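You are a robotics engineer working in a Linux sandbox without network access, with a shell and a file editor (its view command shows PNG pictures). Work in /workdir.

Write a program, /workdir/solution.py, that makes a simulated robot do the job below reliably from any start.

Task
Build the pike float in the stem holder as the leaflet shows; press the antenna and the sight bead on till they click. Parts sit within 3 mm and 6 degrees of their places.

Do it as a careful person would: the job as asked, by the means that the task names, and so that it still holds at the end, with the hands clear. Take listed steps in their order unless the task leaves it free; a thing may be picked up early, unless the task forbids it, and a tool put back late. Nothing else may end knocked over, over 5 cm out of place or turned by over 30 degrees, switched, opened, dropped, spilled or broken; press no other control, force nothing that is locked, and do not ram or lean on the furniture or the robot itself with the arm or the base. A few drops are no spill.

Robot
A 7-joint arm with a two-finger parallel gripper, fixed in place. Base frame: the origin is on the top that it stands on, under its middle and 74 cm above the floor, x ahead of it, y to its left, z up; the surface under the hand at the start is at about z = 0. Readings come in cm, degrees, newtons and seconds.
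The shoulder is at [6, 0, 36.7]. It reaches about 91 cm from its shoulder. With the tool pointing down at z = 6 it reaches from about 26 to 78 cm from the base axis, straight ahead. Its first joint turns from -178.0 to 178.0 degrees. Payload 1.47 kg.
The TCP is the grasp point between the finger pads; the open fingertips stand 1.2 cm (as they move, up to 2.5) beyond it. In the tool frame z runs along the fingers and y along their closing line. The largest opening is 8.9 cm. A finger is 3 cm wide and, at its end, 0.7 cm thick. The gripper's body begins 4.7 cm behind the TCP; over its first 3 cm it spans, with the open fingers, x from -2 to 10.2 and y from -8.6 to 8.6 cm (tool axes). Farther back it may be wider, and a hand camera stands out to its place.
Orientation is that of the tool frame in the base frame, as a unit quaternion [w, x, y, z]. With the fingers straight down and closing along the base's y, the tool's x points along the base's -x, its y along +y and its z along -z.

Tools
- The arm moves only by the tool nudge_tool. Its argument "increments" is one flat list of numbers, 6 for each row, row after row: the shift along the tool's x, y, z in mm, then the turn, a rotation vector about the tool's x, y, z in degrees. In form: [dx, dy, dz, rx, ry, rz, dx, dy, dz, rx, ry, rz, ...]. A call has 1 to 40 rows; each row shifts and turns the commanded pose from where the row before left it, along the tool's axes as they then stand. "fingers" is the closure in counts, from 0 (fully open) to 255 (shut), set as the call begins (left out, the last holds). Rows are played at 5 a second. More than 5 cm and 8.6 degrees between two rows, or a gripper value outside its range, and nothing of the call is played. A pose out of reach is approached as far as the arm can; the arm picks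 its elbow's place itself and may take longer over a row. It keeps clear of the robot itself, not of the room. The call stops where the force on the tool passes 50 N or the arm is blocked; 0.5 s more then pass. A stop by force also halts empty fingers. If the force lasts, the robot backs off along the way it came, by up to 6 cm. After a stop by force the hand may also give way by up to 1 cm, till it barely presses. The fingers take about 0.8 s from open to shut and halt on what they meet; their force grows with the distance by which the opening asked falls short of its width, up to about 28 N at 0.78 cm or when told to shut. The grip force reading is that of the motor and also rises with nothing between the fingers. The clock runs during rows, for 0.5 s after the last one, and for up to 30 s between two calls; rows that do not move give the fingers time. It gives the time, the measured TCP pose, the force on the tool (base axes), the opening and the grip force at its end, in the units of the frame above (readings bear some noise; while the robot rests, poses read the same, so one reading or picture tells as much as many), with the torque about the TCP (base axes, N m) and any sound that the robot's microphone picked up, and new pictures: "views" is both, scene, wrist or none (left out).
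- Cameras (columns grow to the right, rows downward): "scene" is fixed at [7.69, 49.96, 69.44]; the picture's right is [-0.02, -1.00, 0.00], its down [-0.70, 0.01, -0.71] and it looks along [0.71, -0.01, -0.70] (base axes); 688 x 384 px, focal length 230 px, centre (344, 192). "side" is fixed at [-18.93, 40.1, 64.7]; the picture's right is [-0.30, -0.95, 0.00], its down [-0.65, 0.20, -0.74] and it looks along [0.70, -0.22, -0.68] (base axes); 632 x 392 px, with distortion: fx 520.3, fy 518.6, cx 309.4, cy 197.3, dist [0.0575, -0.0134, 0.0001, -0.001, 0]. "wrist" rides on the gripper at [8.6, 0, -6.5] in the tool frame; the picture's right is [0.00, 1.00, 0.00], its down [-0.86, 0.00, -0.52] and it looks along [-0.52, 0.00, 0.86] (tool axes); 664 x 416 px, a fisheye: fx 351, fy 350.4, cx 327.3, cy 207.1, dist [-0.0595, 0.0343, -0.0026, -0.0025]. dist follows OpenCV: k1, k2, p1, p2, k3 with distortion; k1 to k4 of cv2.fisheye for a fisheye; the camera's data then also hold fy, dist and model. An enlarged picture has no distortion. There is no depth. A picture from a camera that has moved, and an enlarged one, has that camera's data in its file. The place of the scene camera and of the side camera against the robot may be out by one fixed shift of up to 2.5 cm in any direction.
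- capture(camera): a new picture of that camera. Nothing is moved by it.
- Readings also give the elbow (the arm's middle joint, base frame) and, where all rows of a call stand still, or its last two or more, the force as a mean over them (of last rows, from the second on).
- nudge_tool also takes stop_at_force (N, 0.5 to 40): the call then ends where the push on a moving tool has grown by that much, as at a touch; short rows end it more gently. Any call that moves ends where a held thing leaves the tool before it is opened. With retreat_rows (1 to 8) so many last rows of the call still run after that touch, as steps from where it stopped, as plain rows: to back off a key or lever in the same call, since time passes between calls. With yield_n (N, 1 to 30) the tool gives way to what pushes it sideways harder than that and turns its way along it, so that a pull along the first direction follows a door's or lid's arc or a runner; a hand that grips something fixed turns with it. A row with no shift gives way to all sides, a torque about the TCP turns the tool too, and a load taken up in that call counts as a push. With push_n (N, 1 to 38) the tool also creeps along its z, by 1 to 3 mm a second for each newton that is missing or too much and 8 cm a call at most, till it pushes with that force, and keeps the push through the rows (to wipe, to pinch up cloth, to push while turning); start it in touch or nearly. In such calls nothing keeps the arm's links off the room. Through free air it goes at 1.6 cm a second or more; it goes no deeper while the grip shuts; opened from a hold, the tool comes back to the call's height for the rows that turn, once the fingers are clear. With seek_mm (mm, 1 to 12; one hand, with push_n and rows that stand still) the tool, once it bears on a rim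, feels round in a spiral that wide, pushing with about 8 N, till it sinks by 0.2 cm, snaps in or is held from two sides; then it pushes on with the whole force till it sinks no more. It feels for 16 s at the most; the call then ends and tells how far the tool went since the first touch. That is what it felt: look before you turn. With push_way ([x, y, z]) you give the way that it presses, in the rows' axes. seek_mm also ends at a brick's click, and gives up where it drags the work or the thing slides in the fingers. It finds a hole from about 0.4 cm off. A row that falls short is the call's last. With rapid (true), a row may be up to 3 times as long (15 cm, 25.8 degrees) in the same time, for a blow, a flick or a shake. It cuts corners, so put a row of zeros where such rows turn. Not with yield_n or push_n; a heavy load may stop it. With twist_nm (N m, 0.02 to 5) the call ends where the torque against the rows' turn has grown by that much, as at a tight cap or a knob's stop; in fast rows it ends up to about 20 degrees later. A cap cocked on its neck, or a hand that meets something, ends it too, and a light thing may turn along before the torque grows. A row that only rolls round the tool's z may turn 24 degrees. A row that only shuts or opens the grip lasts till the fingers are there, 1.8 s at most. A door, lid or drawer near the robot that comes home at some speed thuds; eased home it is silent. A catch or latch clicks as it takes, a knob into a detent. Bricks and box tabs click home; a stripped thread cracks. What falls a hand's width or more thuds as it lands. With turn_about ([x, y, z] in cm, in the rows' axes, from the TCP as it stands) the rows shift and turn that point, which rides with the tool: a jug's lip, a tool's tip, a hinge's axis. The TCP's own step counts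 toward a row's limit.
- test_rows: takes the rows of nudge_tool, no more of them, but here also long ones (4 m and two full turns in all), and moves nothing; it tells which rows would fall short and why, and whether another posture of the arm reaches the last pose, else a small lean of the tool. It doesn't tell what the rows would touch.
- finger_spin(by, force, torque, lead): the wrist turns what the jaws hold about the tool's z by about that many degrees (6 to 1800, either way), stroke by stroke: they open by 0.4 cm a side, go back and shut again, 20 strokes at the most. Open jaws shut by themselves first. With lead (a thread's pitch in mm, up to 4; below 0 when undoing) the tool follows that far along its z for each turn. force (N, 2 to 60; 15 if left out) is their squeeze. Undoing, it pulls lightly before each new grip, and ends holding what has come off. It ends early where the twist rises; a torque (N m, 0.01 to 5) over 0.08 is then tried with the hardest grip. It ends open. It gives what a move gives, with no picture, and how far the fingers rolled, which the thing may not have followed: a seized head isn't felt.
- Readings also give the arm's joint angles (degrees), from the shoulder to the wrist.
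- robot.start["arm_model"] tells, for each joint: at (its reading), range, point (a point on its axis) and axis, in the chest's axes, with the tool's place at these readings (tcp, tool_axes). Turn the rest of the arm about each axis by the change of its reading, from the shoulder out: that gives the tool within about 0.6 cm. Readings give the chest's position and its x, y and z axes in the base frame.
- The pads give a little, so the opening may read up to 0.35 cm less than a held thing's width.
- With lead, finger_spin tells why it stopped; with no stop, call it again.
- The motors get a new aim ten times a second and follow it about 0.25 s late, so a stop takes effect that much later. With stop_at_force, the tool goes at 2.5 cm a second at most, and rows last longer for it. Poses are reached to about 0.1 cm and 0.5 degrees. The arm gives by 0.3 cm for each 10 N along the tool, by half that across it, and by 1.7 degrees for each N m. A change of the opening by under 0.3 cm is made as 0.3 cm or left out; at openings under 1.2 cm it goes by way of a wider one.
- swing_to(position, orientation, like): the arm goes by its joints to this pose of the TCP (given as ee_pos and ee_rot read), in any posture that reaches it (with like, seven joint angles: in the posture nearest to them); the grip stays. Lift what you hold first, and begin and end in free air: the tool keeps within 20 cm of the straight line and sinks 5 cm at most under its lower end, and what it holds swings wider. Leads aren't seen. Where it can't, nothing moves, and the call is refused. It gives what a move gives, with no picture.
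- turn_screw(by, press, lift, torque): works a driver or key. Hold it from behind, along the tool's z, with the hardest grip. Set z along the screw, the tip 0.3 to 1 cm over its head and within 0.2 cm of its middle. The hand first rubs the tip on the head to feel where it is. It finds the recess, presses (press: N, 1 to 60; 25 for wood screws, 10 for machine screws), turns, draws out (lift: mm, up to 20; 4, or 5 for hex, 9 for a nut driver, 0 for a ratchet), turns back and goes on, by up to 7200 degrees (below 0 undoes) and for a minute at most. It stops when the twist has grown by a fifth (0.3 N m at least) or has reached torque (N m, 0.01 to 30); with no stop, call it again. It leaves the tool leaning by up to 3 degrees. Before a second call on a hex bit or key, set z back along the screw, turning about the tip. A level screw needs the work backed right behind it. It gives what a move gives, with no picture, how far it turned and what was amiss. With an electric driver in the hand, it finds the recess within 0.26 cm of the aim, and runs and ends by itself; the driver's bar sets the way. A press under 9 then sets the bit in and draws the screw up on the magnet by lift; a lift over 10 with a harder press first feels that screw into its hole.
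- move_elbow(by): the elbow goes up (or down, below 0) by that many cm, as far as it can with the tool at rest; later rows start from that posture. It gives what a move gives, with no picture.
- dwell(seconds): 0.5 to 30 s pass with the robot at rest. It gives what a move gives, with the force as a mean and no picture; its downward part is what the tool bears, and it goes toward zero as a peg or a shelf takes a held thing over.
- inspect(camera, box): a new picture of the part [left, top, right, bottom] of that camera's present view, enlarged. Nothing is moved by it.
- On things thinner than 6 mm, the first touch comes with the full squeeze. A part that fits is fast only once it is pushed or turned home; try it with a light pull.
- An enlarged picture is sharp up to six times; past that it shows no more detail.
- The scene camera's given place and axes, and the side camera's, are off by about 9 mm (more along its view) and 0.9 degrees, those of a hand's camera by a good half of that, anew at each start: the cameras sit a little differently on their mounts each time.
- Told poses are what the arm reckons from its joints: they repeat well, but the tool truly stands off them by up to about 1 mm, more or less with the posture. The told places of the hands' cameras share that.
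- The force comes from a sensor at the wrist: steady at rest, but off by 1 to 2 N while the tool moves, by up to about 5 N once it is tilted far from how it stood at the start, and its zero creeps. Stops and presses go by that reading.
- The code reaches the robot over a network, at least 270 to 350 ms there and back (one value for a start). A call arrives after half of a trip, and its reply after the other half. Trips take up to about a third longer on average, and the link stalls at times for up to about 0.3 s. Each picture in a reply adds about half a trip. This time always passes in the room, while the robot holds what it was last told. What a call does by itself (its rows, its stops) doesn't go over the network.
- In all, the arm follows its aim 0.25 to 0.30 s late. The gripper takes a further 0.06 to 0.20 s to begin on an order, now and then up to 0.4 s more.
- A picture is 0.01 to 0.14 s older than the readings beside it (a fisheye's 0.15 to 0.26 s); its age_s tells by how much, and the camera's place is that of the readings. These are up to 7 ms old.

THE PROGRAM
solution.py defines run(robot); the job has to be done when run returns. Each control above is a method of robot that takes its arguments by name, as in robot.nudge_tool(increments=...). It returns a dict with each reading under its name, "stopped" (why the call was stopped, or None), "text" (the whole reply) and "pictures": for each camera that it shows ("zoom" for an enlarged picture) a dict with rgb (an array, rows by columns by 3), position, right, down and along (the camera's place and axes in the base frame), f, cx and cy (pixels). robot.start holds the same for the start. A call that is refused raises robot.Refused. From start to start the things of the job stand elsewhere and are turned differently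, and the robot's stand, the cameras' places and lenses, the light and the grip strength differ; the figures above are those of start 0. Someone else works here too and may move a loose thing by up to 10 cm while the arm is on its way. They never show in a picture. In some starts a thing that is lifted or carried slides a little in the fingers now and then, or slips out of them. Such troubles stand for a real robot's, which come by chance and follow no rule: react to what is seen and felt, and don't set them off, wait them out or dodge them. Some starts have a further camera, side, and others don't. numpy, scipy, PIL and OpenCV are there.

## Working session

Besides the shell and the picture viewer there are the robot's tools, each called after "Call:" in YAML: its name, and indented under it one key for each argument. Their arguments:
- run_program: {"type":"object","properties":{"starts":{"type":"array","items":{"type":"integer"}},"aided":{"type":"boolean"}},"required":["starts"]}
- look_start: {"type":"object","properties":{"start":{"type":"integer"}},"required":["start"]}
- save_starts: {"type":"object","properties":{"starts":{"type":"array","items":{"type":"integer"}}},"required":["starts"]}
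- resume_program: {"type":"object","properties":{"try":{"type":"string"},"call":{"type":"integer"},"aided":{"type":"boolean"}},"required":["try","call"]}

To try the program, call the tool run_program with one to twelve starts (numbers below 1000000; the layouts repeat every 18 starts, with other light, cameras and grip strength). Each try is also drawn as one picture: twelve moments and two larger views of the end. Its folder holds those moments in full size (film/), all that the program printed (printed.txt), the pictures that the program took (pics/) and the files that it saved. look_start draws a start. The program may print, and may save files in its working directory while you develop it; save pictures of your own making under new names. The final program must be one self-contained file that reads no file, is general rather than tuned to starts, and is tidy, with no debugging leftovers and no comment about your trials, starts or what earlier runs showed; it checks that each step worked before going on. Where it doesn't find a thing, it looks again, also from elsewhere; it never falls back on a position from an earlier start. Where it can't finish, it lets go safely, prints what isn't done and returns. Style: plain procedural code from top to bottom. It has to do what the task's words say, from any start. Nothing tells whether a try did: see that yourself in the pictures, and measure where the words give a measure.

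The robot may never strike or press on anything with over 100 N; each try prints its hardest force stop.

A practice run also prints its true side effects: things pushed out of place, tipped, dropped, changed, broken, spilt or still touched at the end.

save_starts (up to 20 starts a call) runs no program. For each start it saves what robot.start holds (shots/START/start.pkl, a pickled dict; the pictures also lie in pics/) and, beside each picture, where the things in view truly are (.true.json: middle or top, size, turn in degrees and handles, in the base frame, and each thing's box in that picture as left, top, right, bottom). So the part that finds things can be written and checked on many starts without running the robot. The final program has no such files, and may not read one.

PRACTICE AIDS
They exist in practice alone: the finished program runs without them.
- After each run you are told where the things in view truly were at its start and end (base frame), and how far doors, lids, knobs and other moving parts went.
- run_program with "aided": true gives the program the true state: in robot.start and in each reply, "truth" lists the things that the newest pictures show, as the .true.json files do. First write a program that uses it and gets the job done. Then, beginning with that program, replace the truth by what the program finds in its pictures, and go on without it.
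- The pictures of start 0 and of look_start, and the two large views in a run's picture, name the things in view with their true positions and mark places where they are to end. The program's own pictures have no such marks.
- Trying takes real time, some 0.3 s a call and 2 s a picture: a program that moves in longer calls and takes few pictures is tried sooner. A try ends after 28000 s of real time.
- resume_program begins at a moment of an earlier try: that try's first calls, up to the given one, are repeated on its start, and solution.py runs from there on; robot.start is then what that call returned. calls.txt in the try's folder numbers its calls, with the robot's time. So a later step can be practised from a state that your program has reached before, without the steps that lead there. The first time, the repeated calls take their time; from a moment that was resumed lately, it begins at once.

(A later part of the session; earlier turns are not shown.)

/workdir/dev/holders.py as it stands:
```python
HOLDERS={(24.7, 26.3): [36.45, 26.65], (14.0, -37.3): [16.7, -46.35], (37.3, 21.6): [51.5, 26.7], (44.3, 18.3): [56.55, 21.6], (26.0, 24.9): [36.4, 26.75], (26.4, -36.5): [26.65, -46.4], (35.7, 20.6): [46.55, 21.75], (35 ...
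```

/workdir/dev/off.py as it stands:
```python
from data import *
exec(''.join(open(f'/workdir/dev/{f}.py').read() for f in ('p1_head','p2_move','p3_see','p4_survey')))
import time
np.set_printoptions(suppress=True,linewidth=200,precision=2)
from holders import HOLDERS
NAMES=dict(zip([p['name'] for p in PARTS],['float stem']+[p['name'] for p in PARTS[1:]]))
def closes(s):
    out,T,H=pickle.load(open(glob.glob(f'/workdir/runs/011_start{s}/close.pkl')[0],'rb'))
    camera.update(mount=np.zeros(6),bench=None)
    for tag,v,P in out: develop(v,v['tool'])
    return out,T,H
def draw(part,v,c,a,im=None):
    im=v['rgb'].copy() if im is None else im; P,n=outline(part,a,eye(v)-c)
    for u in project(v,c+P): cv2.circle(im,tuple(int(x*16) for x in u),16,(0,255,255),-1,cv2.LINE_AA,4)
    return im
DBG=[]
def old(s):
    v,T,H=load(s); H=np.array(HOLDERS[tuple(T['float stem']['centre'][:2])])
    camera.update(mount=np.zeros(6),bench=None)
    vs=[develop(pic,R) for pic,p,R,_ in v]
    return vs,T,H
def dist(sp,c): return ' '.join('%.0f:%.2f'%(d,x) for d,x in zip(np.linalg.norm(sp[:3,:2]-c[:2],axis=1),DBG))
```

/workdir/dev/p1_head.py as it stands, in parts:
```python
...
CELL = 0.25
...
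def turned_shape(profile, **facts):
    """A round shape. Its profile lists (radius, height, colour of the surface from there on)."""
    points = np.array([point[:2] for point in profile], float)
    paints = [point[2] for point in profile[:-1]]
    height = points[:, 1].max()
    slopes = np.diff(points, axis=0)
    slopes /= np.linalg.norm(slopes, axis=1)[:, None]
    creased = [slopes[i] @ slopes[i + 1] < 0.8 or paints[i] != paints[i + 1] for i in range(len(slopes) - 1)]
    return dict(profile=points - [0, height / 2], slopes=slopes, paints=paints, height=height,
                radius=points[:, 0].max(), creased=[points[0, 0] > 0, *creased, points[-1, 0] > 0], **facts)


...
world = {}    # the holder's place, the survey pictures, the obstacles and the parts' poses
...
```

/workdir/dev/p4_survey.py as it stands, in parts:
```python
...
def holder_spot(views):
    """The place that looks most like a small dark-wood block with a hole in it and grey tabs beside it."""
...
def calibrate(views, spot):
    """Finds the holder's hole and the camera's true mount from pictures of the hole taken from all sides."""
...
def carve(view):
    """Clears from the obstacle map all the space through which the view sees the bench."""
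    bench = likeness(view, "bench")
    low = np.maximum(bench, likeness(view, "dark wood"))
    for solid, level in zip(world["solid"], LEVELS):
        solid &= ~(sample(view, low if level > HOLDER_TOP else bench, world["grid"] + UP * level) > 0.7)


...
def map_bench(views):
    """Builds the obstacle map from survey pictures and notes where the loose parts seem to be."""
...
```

```bash
cd /workdir && ls; ls runs/008_start10 runs/008_start10/pics | head -80; cat runs/008_start10/printed.txt | cut -c1-220 | head -150
```

```text
dev
pics
runs
shots
solution.py
start0
runs/008_start10:
balsabelly_done.pkl
balsabelly_over.pkl
blackband_done.pkl
blackband_over.pkl
brassring_done.pkl
brassring_over.pkl
calls.txt
film
film.png
limeantenna_done.pkl
limeantenna_over.pkl
orangecrown_done.pkl
orangecrown_over.pkl
pics
printed.txt
sightbead_done.pkl
sightbead_over.pkl
solution.py
steelring_done.pkl
steelring_over.pkl
stem_over.pkl
tip.pkl
whitecollar_done.pkl
whitecollar_over.pkl
z_balsabelly_done.png
z_balsabelly_over.png
z_blackband_done.png
z_blackband_over.png
z_brassring_done.png
z_brassring_over.png
z_limeantenna_done.png
z_limeantenna_over.png
z_orangecrown_done.png
z_orangecrown_over.png
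z_sightbead_done.png
z_sightbead_over.png
z_steelring_done.png
z_steelring_over.png
z_stem_over.png
z_tip.png
z_whitecollar_done.png
z_whitecollar_over.png

runs/008_start10/pics:
000_scene.json
000_scene.png
000_side.json
000_side.png
000_wrist.json
000_wrist.png
012_wrist.json
012_wrist.png
015_zoom.json
015_zoom.png
016_wrist.json
016_wrist.png
019_scene.json
019_scene.png
019_wrist.json
019_wrist.png
020_zoom.json
020_zoom.png
021_scene.json
021_scene.png
024_wrist.json
024_wrist.png
033_scene.json
033_scene.png
039_zoom.json
039_zoom.png
040_wrist.json
040_wrist.png
041_wrist.json
041_wrist.png
043_wrist.json
043_wrist.png
046_scene.json
046_scene.png
046_wrist.json
swing [47 22 28] want [ 28.2   2.2   0.  122.5   0.   55.3  58.2] True got [30.7, 2.1, -2.5, 122.5, 0.0, 55.3, 58.3] [47.0, 22.02, 28.01] t 3.3 None
holder top t 9.7 p [43.37, 26.8, 5.56] F [-0.3, -0.3, 0.3] M [0.01, 0.0, 0.01] op 0.96 0.0 stopped in row 9: the force on the tool changed by as much as was asked; the commanded pose now lies on the row's line, as far al
swing [29.  22.2 22. ] want [ 44.  -19.6   0.  155.9   0.   43.7  74. ] True got [42.1, -19.7, 2.0, 156.0, 0.9, 43.6, 73.5] [28.96, 22.22, 21.99] t 15.1 None
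   settled 0 [ 0.04  0.   -0.03]
grip t 17.9 p [29.02, 22.19, 14.46] F [-0.1, -0.1, -0.2] M [0.0, -0.02, 0.0] op 0.48 25.7 None ['mean force: [-0.11, -0.09, -0.28]']
lift t 20.6 p [29.0, 22.19, 19.57] F [-0.2, 0.0, -0.4] M [-0.01, -0.03, 0.0] op 0.48 26.5 None []
   settled 0 [ 0.02 -0.03 -0.07]
stem in t 28.6 p [41.53, 26.78, 14.05] F [-0.2, -0.2, 0.5] M [-0.01, 0.01, 0.0] op 0.48 26.4 stopped in row 23: the force on the tool changed by as much as was asked; the commanded pose now lies on the row's line, as far
open t 30.2 p [41.52, 26.78, 14.05] F [0.0, 0.0, -0.2] M [0.0, 0.0, 0.0] op 3.0 0.1 None ['mean force: [-0.04, -0.09, -0.12]']
{'name': 'float stem', 'centre': [41.5, 26.6, 8.2], 'size': [1.2, 1.2, 15.2], 'yaw': 0.0, 'tilt': 0, 'foot_top_z': [0.6, 15.8]}
===== small steel ring
swing [35.   9.8 28. ] want [ 18.7 -29.7   0.  152.6   0.   57.1  48.7] True got [18.5, -29.9, 0.2, 152.7, 0.1, 56.9, 48.8] [35.0, 9.82, 27.98] t 34.7 None
   settled 1 [0.   0.03 0.  ]
grip t 43.4 p [35.0, 9.81, 2.71] F [-0.2, -0.3, -0.3] M [0.04, -0.03, 0.0] op 1.48 28.2 None ['mean force: [-0.13, -0.23, -0.2]']
lift t 45.7 p [34.98, 9.72, 5.72] F [-0.1, 0.1, -0.5] M [-0.03, -0.01, -0.01] op 1.48 27.4 None []
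{'name': 'float stem', 'centre': [41.5, 26.6, 8.2], 'size': [1.2, 1.2, 15.2], 'yaw': 0.0, 'tilt': 0, 'foot_top_z': [0.6, 15.8]}
swing [41.45 26.76 29.  ] want [ 37.1  -2.4   0.  126.    0.   56.4  67.1] True got [35.2, -2.3, 1.7, 125.9, 0.2, 56.6, 66.9] [41.49, 26.67, 29.0] t 50.8 None
   settled 2 [-0.02 -0.02  0.  ]
{'name': 'small steel ring', 'centre': [41.4, 26.7, 16.6], 'size': [1.5, 1.4, 0.9], 'yaw': 2.0, 'tilt': 1, 'foot_top_z': [16.2, 17.1]}
thread t 61.2 p [41.41, 26.74, 17.15] F [-0.2, -0.1, -0.2] M [0.01, -0.04, 0.01] op 1.44 28.4 None []
{'name': 'small steel ring', 'centre': [41.4, 26.7, 14.9], 'size': [1.5, 1.4, 0.9], 'yaw': 2.0, 'tilt': 0, 'foot_top_z': [14.4, 15.3]} {'name': 'float stem', 'centre': [41.5, 26.7, 8.2], 'size': [1.2, 1.2, 15.2], 'yaw': 
slide t 66.1 p [41.41, 26.75, 11.57] F [0.0, -0.1, -0.3] M [0.01, 0.0, 0.01] op 1.44 28.0 None []
{'name': 'small steel ring', 'centre': [41.4, 26.7, 9.3], 'size': [1.5, 1.4, 0.9], 'yaw': 2.0, 'tilt': 0, 'foot_top_z': [8.9, 9.8]}
open t 67.6 p [41.4, 26.75, 11.58] F [-0.1, -0.1, -0.2] M [0.02, -0.02, 0.01] op 2.64 0.1 None ['mean force: [-0.05, -0.09, -0.22]']
up t 69.5 p [41.3, 26.72, 28.03] F [-0.3, 0.0, -0.2] M [0.01, -0.03, 0.0] op 2.68 0.0 None []
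{'name': 'small steel ring', 'centre': [41.5, 26.7, 3.8], 'size': [1.5, 1.4, 0.9], 'yaw': 27.0, 'tilt': 0, 'foot_top_z': [3.3, 4.2]} {'name': 'float stem', 'centre': [41.5, 26.7, 8.2], 'size': [1.2, 1.2, 15.2], 'yaw': -5
===== large brass ring
swing [39.3 18.9 28. ] want [ 29.6 -13.3   0.  139.1   0.   54.2  59.6] True got [30.2, -13.5, -0.7, 139.3, 0.0, 54.0, 59.8] [39.25, 18.85, 28.0] t 72.2 None
   settled 2 [0.04 0.01 0.05]
grip t 83.1 p [39.27, 18.81, 2.66] F [-0.1, -0.5, 0.0] M [0.06, -0.01, -0.01] op 2.08 28.2 None ['mean force: [-0.18, -0.44, 0.04]']
lift t 85.4 p [39.31, 18.88, 5.79] F [0.1, -0.2, -0.4] M [0.03, 0.01, -0.01] op 2.08 27.7 None []
{'name': 'float stem', 'centre': [41.5, 26.7, 8.2], 'size': [1.2, 1.2, 15.2], 'yaw': -5.0, 'tilt': 0, 'foot_top_z': [0.6, 15.8]}
swing [41.45 26.76 29.  ] want [ 37.1  -2.4   0.  126.    0.   56.4  67.1] True got [31.9, -2.4, 5.1, 126.1, 0.1, 56.3, 67.2] [41.48, 26.74, 28.97] t 90.2 None
   settled 0 [-0.03 -0.02  0.01]
{'name': 'large brass ring', 'centre': [41.4, 26.6, 16.6], 'size': [2.1, 2.0, 0.9], 'yaw': 122.0, 'tilt': 0, 'foot_top_z': [16.2, 17.1]}
thread t 98.4 p [41.4, 26.87, 16.93] F [-0.2, -0.3, -0.2] M [0.04, -0.03, 0.0] op 2.08 28.3 None []
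{'name': 'large brass ring', 'centre': [41.4, 26.8, 14.7], 'size': [2.1, 2.0, 0.9], 'yaw': 122.0, 'tilt': 0, 'foot_top_z': [14.3, 15.2]} {'name': 'float stem', 'centre': [41.5, 26.7, 8.2], 'size': [1.2, 1.2, 15.2], 'yaw'
slide t 103.1 p [41.54, 26.69, 11.52] F [-0.2, -0.4, -0.1] M [0.07, -0.03, 0.01] op 2.08 27.4 None []
{'name': 'large brass ring', 'centre': [41.5, 26.6, 9.3], 'size': [2.1, 2.0, 0.9], 'yaw': 122.0, 'tilt': 0, 'foot_top_z': [8.8, 9.8]}
open t 104.8 p [41.53, 26.7, 11.5] F [-0.1, -0.5, 0.1] M [0.07, -0.02, 0.01] op 3.29 0.1 None ['mean force: [-0.2, -0.42, 0.1]']
up t 106.7 p [41.48, 26.76, 28.09] F [-0.2, -0.3, 0.1] M [0.04, -0.03, 0.0] op 3.29 0.1 None []
{'name': 'large brass ring', 'centre': [41.5, 26.7, 4.7], 'size': [2.1, 2.0, 0.9], 'yaw': 112.0, 'tilt': 0, 'foot_top_z': [4.2, 5.1]} {'name': 'float stem', 'centre': [41.5, 26.7, 8.2], 'size': [1.2, 1.2, 15.2], 'yaw': -
===== balsa belly
swing [53.4 37.6 28. ] want [38.4 28.4  0.  86.3 -0.  65.3 68.4] True got [36.4, 28.6, 2.5, 86.0, -1.2, 65.5, 69.3] [53.44, 37.61, 27.95] t 110.0 None
   settled 2 [0.04 0.   0.11]
grip t 120.3 p [53.37, 37.63, 5.49] F [-0.2, -0.5, 0.4] M [0.07, -0.02, 0.0] op 4.49 27.4 None ['mean force: [-0.16, -0.48, 0.38]']
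lift t 122.6 p [53.41, 37.61, 8.5] F [-0.1, -0.5, -0.2] M [0.08, -0.02, 0.0] op 4.49 28.3 None []
{'name': 'float stem', 'centre': [41.5, 26.7, 8.2], 'size': [1.2, 1.2, 15.2], 'yaw': -5.0, 'tilt': 0, 'foot_top_z': [0.6, 15.8]}
swing [41.45 26.76 29.  ] want [ 37.1  -2.4   0.  126.    0.   56.4  67.1] True got [37.1, -2.5, -0.1, 126.0, 0.0, 56.5, 66.7] [41.43, 26.73, 29.03] t 127.0 None
   settled 1 [ 0.02 -0.03 -0.11]
{'name': 'balsa belly', 'centre': [41.5, 26.7, 18.5], 'size': [4.6, 4.4, 4.8], 'yaw': -125.0, 'tilt': 1, 'foot_top_z': [16.1, 20.9]}
thread t 134.9 p [41.47, 26.69, 19.81] F [-0.3, -0.4, 0.0] M [0.07, -0.05, 0.0] op 4.49 27.6 None []
{'name': 'balsa belly', 'centre': [41.5, 26.6, 16.7], 'size': [4.6, 4.4, 4.8], 'yaw': -125.0, 'tilt': 1, 'foot_top_z': [14.3, 19.1]} {'name': 'float stem', 'centre': [41.5, 26.7, 8.2], 'size': [1.2, 1.2, 15.2], 'yaw': -5
slide t 141.6 p [41.46, 26.71, 11.64] F [-0.4, -0.3, 0.1] M [0.05, -0.05, 0.0] op 4.49 27.4 None []
{'name': 'balsa belly', 'centre': [41.5, 26.7, 8.6], 'size': [4.6, 4.4, 4.8], 'yaw': -124.0, 'tilt': 1, 'foot_top_z': [6.1, 11.0]}
open t 143.3 p [41.46, 26.71, 11.66] F [-0.3, -0.3, 0.3] M [0.05, -0.04, 0.0] op 5.76 0.0 None ['mean force: [-0.19, -0.47, 0.18]']
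up t 145.2 p [41.37, 26.76, 28.05] F [-0.4, -0.4, -0.3] M [0.06, -0.06, -0.01] op 5.76 0.0 None []
{'name': 'balsa belly', 'centre': [41.5, 26.6, 7.5], 'size': [4.6, 4.4, 4.8], 'yaw': -126.0, 'tilt': 0, 'foot_top_z': [5.1, 9.9]} {'name': 'float stem', 'centre': [41.5, 26.7, 8.2], 'size': [1.2, 1.2, 15.2], 'yaw': -5.0,
===== black band
swing [43.3 41.5 28. ] want [ 48.1  19.1   0.  100.2  -0.   60.7  78.1] True got [46.5, 18.9, 1.7, 100.4, -0.6, 60.6, 78.6] [43.29, 41.46, 28.02] t 149.0 None
   settled 2 [ 0.07 -0.04 -0.01]
grip t 160.9 p [43.28, 41.53, 2.51] F [-0.4, -0.5, 0.2] M [0.05, -0.05, 0.01] op 4.6 28.1 None ['mean force: [-0.32, -0.48, 0.23]']
lift t 163.2 p [43.24, 41.5, 5.53] F [-0.5, -0.5, 0.0] M [0.08, -0.07, 0.0] op 4.6 28.0 None []
{'name': 'float stem', 'centre': [41.5, 26.7, 8.2], 'size': [1.2, 1.2, 15.2], 'yaw': -5.0, 'tilt': 0, 'foot_top_z': [0.6, 15.8]}
swing [41.45 26.76 29.  ] want [ 37.1  -2.4   0.  126.    0.   56.4  67.1] True got [39.0, -2.5, -1.9, 126.1, -0.1, 56.4, 67.3] [41.42, 26.75, 29.01] t 167.5 None
   settled 0 [-0.02 -0.02  0.02]
{'name': 'black band', 'centre': [41.4, 26.7, 16.7], 'size': [4.6, 4.4, 0.9], 'yaw': 57.0, 'tilt': 0, 'foot_top_z': [16.2, 17.2]}
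thread t 175.0 p [41.5, 26.77, 16.76] F [-0.2, -0.4, 0.1] M [0.06, -0.02, 0.0] op 4.6 28.1 None []
{'name': 'black band', 'centre': [41.5, 26.7, 14.7], 'size': [4.6, 4.4, 0.9], 'yaw': 58.0, 'tilt': 0, 'foot_top_z': [14.2, 15.2]} {'name': 'float stem', 'centre': [41.5, 26.7, 8.2], 'size': [1.2, 1.2, 15.2], 'yaw': -5.0,
slide t 179.4 p [41.54, 26.79, 12.43] F [-0.2, -0.6, 1.1] M [0.1, -0.05, 0.01] op 4.6 28.0 stopped in row 17: the force on the tool changed by as much as was asked; the commanded pose now lies on the row's line, as far a
{'name': 'black band', 'centre': [41.5, 26.7, 10.3], 'size': [4.6, 4.4, 0.9], 'yaw': 57.0, 'tilt': 0, 'foot_top_z': [9.9, 10.8]}
open t 180.8 p [41.53, 26.78, 12.41] F [-0.2, -0.6, 0.1] M [0.09, -0.03, 0.01] op 5.8 0.0 None ['mean force: [-0.16, -0.46, 0.38]']
up t 182.6 p [41.34, 26.73, 28.0] F [-0.3, -0.6, 0.2] M [0.08, -0.05, 0.0] op 5.8 0.0 None []
{'name': 'black band', 'centre': [41.5, 26.7, 10.4], 'size': [4.6, 4.4, 0.9], 'yaw': 57.0, 'tilt': 0, 'foot_top_z': [9.9, 10.8]} {'name': 'float stem', 'centre': [41.5, 26.7, 8.2], 'size': [1.2, 1.2, 15.2], 'yaw': -5.0, 
===== orange crown
swing [62.2 25.8 28. ] want [24.7 31.3  0.  81.8 -0.  66.9 54.7] True got [24.8, 31.4, -0.1, 81.6, 0.0, 67.2, 54.9] [62.2, 25.8, 28.02] t 185.9 None
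   settled 2 [0.03 0.06 0.01]
grip t 197.7 p [62.16, 25.8, 2.6] F [-0.3, -0.2, 0.2] M [0.03, -0.03, 0.0] op 4.56 27.7 None ['mean force: [-0.14, -0.31, 0.17]']
lift t 200.0 p [62.19, 25.77, 5.54] F [-0.5, -0.4, -0.1] M [0.06, -0.08, 0.0] op 4.56 27.9 None []
{'name': 'float stem', 'centre': [41.5, 26.7, 8.2], 'size': [1.2, 1.2, 15.2], 'yaw': -5.0, 'tilt': 0, 'foot_top_z': [0.6, 15.8]}
swing [41.45 26.76 29.  ] want [ 37.1  -2.4   0.  126.    0.   56.4  67.1] True got [33.0, -2.5, 4.0, 126.2, 0.2, 56.3, 67.0] [41.43, 26.69, 29.0] t 204.5 None
   settled 2 [ 0.01 -0.03  0.07]
{'name': 'orange crown', 'centre': [41.4, 26.7, 17.8], 'size': [4.6, 4.4, 3.0], 'yaw': 60.0, 'tilt': 0, 'foot_top_z': [16.3, 19.3]}
thread t 215.0 p [41.42, 26.79, 16.93] F [-0.3, -0.6, -0.1] M [0.08, -0.05, 0.0] op 4.56 28.8 None []
{'name': 'orange crown', 'centre': [41.4, 26.7, 15.8], 'size': [4.6, 4.4, 3.0], 'yaw': 61.0, 'tilt': 1, 'foot_top_z': [14.3, 17.3]} {'name': 'float stem', 'centre': [41.5, 26.7, 8.2], 'size': [1.2, 1.2, 15.2], 'yaw': -5.
slide t 218.9 p [41.51, 26.85, 13.41] F [-0.5, -0.7, 1.1] M [0.04, -0.06, 0.0] op 4.56 26.9 stopped in row 14: the force on the tool changed by as much as was asked; the commanded pose now lies on the row's line, as far 
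{'name': 'orange crown', 'centre': [41.5, 26.8, 12.3], 'size': [4.6, 4.4, 3.0], 'yaw': 61.0, 'tilt': 1, 'foot_top_z': [10.8, 13.8]}
open t 220.6 p [41.44, 26.77, 13.39] F [-0.4, -0.5, 0.0] M [0.07, -0.07, 0.0] op 5.88 0.1 None ['mean force: [-0.45, -0.56, 0.21]']
up t 222.4 p [41.41, 26.71, 27.95] F [-0.6, -0.4, -0.3] M [0.06, -0.1, -0.01] op 5.88 0.0 None []
{'name': 'orange crown', 'centre': [41.5, 26.7, 12.3], 'size': [4.6, 4.4, 3.0], 'yaw': 61.0, 'tilt': 0, 'foot_top_z': [10.8, 13.8]} {'name': 'float stem', 'centre': [41.5, 26.7, 8.2], 'size': [1.2, 1.2, 15.2], 'yaw': -5.
===== white collar
swing [38.3  8.7 28. ] want [ 15.1 -23.3   0.  147.8   0.   55.5  45.1] True got [14.5, -23.3, 0.5, 147.9, 0.4, 55.5, 44.9] [38.28, 8.69, 28.0] t 225.5 None
   settled 2 [-0.01 -0.01  0.03]
grip t 235.1 p [38.29, 8.7, 2.75] F [-0.5, -0.5, 0.2] M [0.06, -0.08, -0.01] op 1.4 28.3 None ['mean force: [-0.53, -0.51, 0.12]']
lift t 237.2 p [38.27, 8.74, 5.76] F [-0.4, -0.6, -0.1] M [0.08, -0.06, -0.01] op 1.4 28.1 None []
{'name': 'float stem', 'centre': [41.5, 26.7, 8.2], 'size': [1.2, 1.2, 15.2], 'yaw': -5.0, 'tilt': 0, 'foot_top_z': [0.6, 15.8]}
swing [41.45 26.76 29.  ] want [ 37.1  -2.4   0.  126.    0.   56.4  67.1] True got [35.0, -2.5, 1.7, 126.1, 0.3, 56.4, 66.4] [41.48, 26.61, 29.04] t 242.2 None
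   settled 1 [0.02 0.03 0.04]
{'name': 'white collar', 'centre': [41.5, 26.7, 16.8], 'size': [1.4, 1.3, 1.0], 'yaw': -7.0, 'tilt': 0, 'foot_top_z': [16.3, 17.3]}
thread t 251.6 p [41.47, 26.75, 16.93] F [-0.6, -0.5, -0.1] M [0.07, -0.09, 0.0] op 1.4 27.9 None []
{'name': 'white collar', 'centre': [41.5, 26.7, 14.7], 'size': [1.4, 1.3, 1.0], 'yaw': -8.0, 'tilt': 0, 'foot_top_z': [14.2, 15.2]} {'name': 'float stem', 'centre': [41.5, 26.7, 8.2], 'size': [1.2, 1.2, 15.2], 'yaw': -5.
slide t 253.4 p [41.56, 26.79, 16.49] F [-0.7, -0.4, 0.9] M [0.06, -0.09, -0.01] op 1.4 27.6 stopped in row 4: the force on the tool changed by as much as was asked; the commanded pose now lies on the row's line, as far 
{'name': 'white collar', 'centre': [41.6, 26.7, 14.3], 'size': [1.4, 1.3, 1.0], 'yaw': -8.0, 'tilt': 0, 'foot_top_z': [13.8, 14.8]}
open t 255.1 p [41.41, 26.76, 16.5] F [-0.7, -0.2, 0.0] M [0.04, -0.11, 0.0] op 2.48 0.1 None ['mean force: [-0.72, -0.34, 0.2]']
up t 256.6 p [41.47, 26.78, 27.93] F [-0.3, -0.2, -0.2] M [0.05, -0.02, 0.0] op 2.48 0.0 None []
{'name': 'white collar', 'centre': [41.5, 26.7, 14.3], 'size': [1.4, 1.3, 1.0], 'yaw': -8.0, 'tilt': 0, 'foot_top_z': [13.8, 14.8]} {'name': 'float stem', 'centre': [41.6, 26.7, 8.2], 'size': [1.2, 1.2, 15.2], 'yaw': -5.
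===== lime antenna
swing [29.  38.2 28. ] want [ 58.9  -1.3   0.  126.6   0.   54.7  88.9] True got [44.0, -1.4, 14.8, 126.5, 0.5, 55.0, 88.4] [28.99, 38.13, 28.0] t 260.3 None
   settled 2 [-0.04  0.02 -0.05]
grip t 271.3 p [28.97, 38.2, 6.03] F [-0.4, -0.6, -0.3] M [0.09, -0.06, -0.01] op 1.15 28.0 None ['mean force: [-0.34, -0.54, -0.19]']
lift t 273.4 p [28.94, 38.18, 8.98] F [-0.5, -0.7, -0.2] M [0.1, -0.08, 0.0] op 1.15 27.9 None []
{'name': 'float stem', 'centre': [41.6, 26.7, 8.2], 'size': [1.2, 1.2, 15.2], 'yaw': -5.0, 'tilt': 0, 'foot_top_z': [0.6, 15.8]}
swing [41.45 26.76 29.  ] want [ 37.1  -2.4   0.  126.    0.   56.4  67.1] True got [32.1, -2.5, 5.1, 126.2, 0.2, 56.2, 66.9] [41.36, 26.91, 29.0] t 278.3 None
   settled 1 [ 0.01  0.01 -0.03]
{'name': 'lime antenna', 'centre': [41.4, 26.7, 19.0], 'size': [1.2, 1.1, 5.6], 'yaw': 4.0, 'tilt': 0, 'foot_top_z': [16.2, 21.8]}
thread t 286.8 p [41.57, 26.81, 20.04] F [-0.4, -0.4, 0.7] M [0.05, -0.06, -0.01] op 1.15 28.1 stopped in row 17: the force on the tool changed by as much as was asked; the commanded pose now lies on the row's line, as f
{'name': 'lime antenna', 'centre': [41.5, 26.7, 17.8], 'size': [1.2, 1.1, 5.6], 'yaw': 4.0, 'tilt': 0, 'foot_top_z': [15.0, 20.6]} {'name': 'float stem', 'centre': [41.6, 26.7, 8.2], 'size': [1.2, 1.2, 15.2], 'yaw': -5.0
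press t 290.9 p [42.06, 27.25, 19.86] F [-1.3, -1.2, 25.8] M [-0.03, 0.14, -0.01] op 1.15 27.6 None ['mean force: [-1.17, -0.92, 22.12]', 'heard: snap']
{'name': 'lime antenna', 'centre': [42.0, 27.2, 17.6], 'size': [1.2, 1.1, 5.6], 'yaw': 5.0, 'tilt': 0, 'foot_top_z': [14.8, 20.4]}
open t 293.4 p [42.02, 27.21, 19.91] F [-0.5, -0.7, -0.1] M [0.1, -0.09, 0.0] op 2.44 0.0 None ['mean force: [-0.7, -0.78, 0.23]']
up t 294.9 p [40.89, 26.31, 26.4] F [-0.5, -0.6, -0.1] M [0.07, -0.07, -0.01] op 2.44 0.1 None []
{'name': 'lime antenna', 'centre': [41.5, 26.7, 17.7], 'size': [1.2, 1.1, 5.6], 'yaw': 5.0, 'tilt': 0, 'foot_top_z': [14.9, 20.5]} {'name': 'float stem', 'centre': [41.5, 26.7, 8.2], 'size': [1.2, 1.2, 15.2], 'yaw': -4.0
===== red sight bead
swing [18.9 39.9 28. ] want [ 72.1  -6.3   0.  132.    0.   54.2 102.1] True got [68.7, -6.1, 3.2, 131.8, 0.5, 54.5, 101.6] [19.02, 39.94, 28.03] t 298.9 None
   settled 1 [-0.03 -0.02 -0.04]
grip t 308.5 p [18.88, 39.88, 2.78] F [-0.5, -0.6, 0.3] M [0.08, -0.07, 0.0] op 2.23 28.2 None ['mean force: [-0.51, -0.67, 0.27]']
lift t 310.8 p [18.87, 39.87, 5.82] F [-0.7, -0.7, 0.1] M [0.1, -0.11, -0.01] op 2.23 27.9 None []
{'name': 'float stem', 'centre': [41.5, 26.7, 8.2], 'size': [1.2, 1.2, 15.2], 'yaw': -4.0, 'tilt': 0, 'foot_top_z': [0.6, 15.8]}
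{'name': 'lime antenna', 'centre': [41.5, 26.7, 17.7], 'size': [1.2, 1.1, 5.6], 'yaw': 5.0, 'tilt': 0, 'foot_top_z': [14.9, 20.5]}
swing [41.45 26.76 29.  ] want [ 37.1  -2.4   0.  126.    0.   56.4  67.1] True got [47.8, -2.6, -10.5, 126.2, -0.5, 56.3, 67.7] [41.39, 26.81, 29.02] t 316.6 None
   settled 4 [-0.03  0.03  0.12]
{'name': 'red sight bead', 'centre': [41.4, 26.8, 21.9], 'size': [2.3, 2.2, 2.0], 'yaw': -130.0, 'tilt': 0, 'foot_top_z': [20.9, 22.9]}
thread t 329.7 p [41.53, 26.83, 22.62] F [-0.4, -0.5, 1.2] M [0.05, -0.06, 0.0] op 2.23 28.1 stopped in row 16: the force on the tool changed by as much as was asked; the commanded pose now lies on the row's line, as far
{'name': 'red sight bead', 'centre': [41.5, 26.8, 20.8], 'size': [2.3, 2.2, 2.0], 'yaw': -130.0, 'tilt': 0, 'foot_top_z': [19.8, 21.8]} {'name': 'float stem', 'centre': [41.5, 26.7, 8.2], 'size': [1.2, 1.2, 15.2], 'yaw':
press t 333.8 p [42.07, 27.26, 21.92] F [0.1, 0.1, 23.8] M [0.11, -0.08, 0.02] op 2.16 28.0 None ['mean force: [-0.01, -0.09, 20.45]', 'heard: snap']
{'name': 'red sight bead', 'centre': [42.0, 27.3, 20.6], 'size': [2.3, 2.2, 2.0], 'yaw': -138.0, 'tilt': 3, 'foot_top_z': [19.6, 21.7]}
open t 335.8 p [42.09, 27.28, 21.84] F [-0.5, -0.7, 0.1] M [0.09, -0.07, 0.0] op 3.48 0.0 None ['mean force: [-0.33, -0.51, 0.61]']
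up t 337.1 p [40.9, 26.35, 26.46] F [-0.3, -0.3, 0.0] M [0.04, -0.05, 0.0] op 3.48 0.1 None []
{'name': 'red sight bead', 'centre': [41.5, 26.7, 20.7], 'size': [2.3, 2.2, 2.0], 'yaw': -138.0, 'tilt': 0, 'foot_top_z': [19.7, 21.7]} {'name': 'float stem', 'centre': [41.5, 26.6, 8.2], 'size': [1.2, 1.2, 15.2], 'yaw':
```

View /workdir/start0/pics/000_side.png

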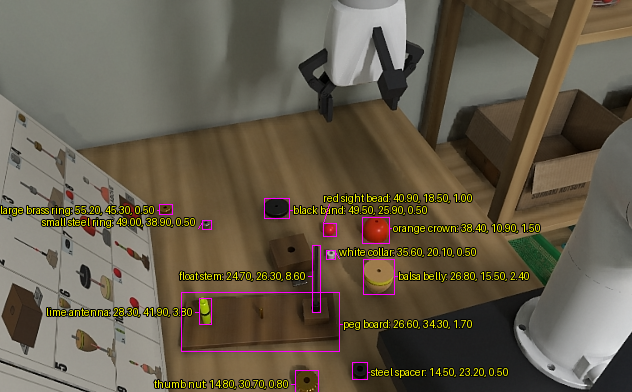

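View /workdir/dev/a.png

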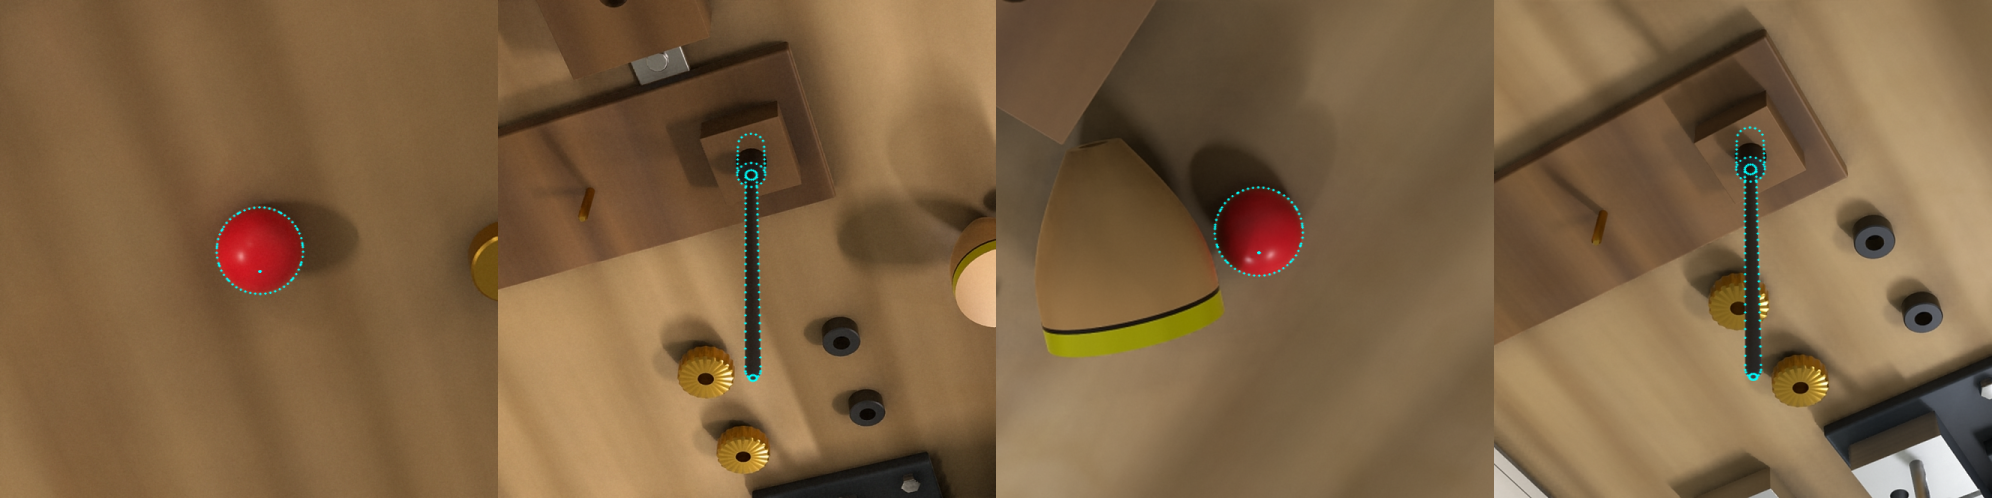

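```bash
cd /workdir/dev && sed -i 's/creased=\[points\[0, 0\] > 0, \*creased, points\[-1, 0\] > 0\]/creased=[points[0, 0] > 0, *creased, points[-1, 0] > 0.01]/' p1_head.py && cat data.py && cat > t13.py <<'E'
from off import *
import sys
ims=[]
for s in (19,21,22,30,32,27):
    out,T,H=closes(s)
    sv=[v for t,v,P in out if t=='survey']; hv=[v for t,v,P in out if t=='hole']
    sp=holder_spot(sv)[0]
    world['holder']=calibrate(hv,sp); world['built']=0
    map_bench(sv)
    for t,v,P in out:
        if t.startswith('near') or t=='first': carve(v)
    lv=np.cumprod(world['solid'],axis=0).sum(0)
    im=cv2.applyColorMap((lv*42).astype(np.uint8),cv2.COLORMAP_JET)[...,::-1].copy()
    im=cv2.resize(im,None,fx=1.7,fy=1.7,interpolation=cv2.INTER_NEAREST)
    g0=world['grid'][0,0]
    for n,t in T.items():
        c=(np.array(t['centre'][:2])-g0[:2])/CELL*1.7
        cv2.putText(im,n.split()[-1][:5] if 'ring' not in n else n.split()[1],(int(c[1])+8,int(c[0])),0,0.4,(255,255,255),1)
    ims.append(im)
im=np.vstack([np.hstack(ims[:3]),np.hstack(ims[3:])])
cv2.imwrite('a.png',im[...,::-1])
E
time python3 t13.py
```

```text
import pickle,glob,re,numpy as np,cv2,json
def surveys():
    out={}
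    for f in glob.glob('/workdir/runs/009_start*/survey.pkl')+glob.glob('/workdir/runs/010_start*/survey.pkl'):
        out[int(re.search(r'start(\d+)',f).group(1))]=f
    return dict(sorted(out.items()))
def load(s): return pickle.load(open(surveys()[s],'rb'))
def sheet(imgs,cols,name,scale=1.):
    h=max(i.shape[0] for i in imgs); w=max(i.shape[1] for i in imgs)
    rows=(len(imgs)+cols-1)//cols
    S=np.zeros((rows*h,cols*w,3),np.uint8)
    for k,i in enumerate(imgs):
        if i.ndim==2: i=np.repeat(i[...,None],3,2)
        S[k//cols*h:k//cols*h+i.shape[0],k%cols*w:k%cols*w+i.shape[1]]=np.clip(i,0,255)
    if scale!=1: S=cv2.resize(S,None,fx=scale,fy=scale,interpolation=cv2.INTER_AREA if scale<1 else cv2.INTER_CUBIC)
    cv2.imwrite(name,S[...,::-1])
real	2m26.822s
user	3m20.348s
sys	0m2.236s
```

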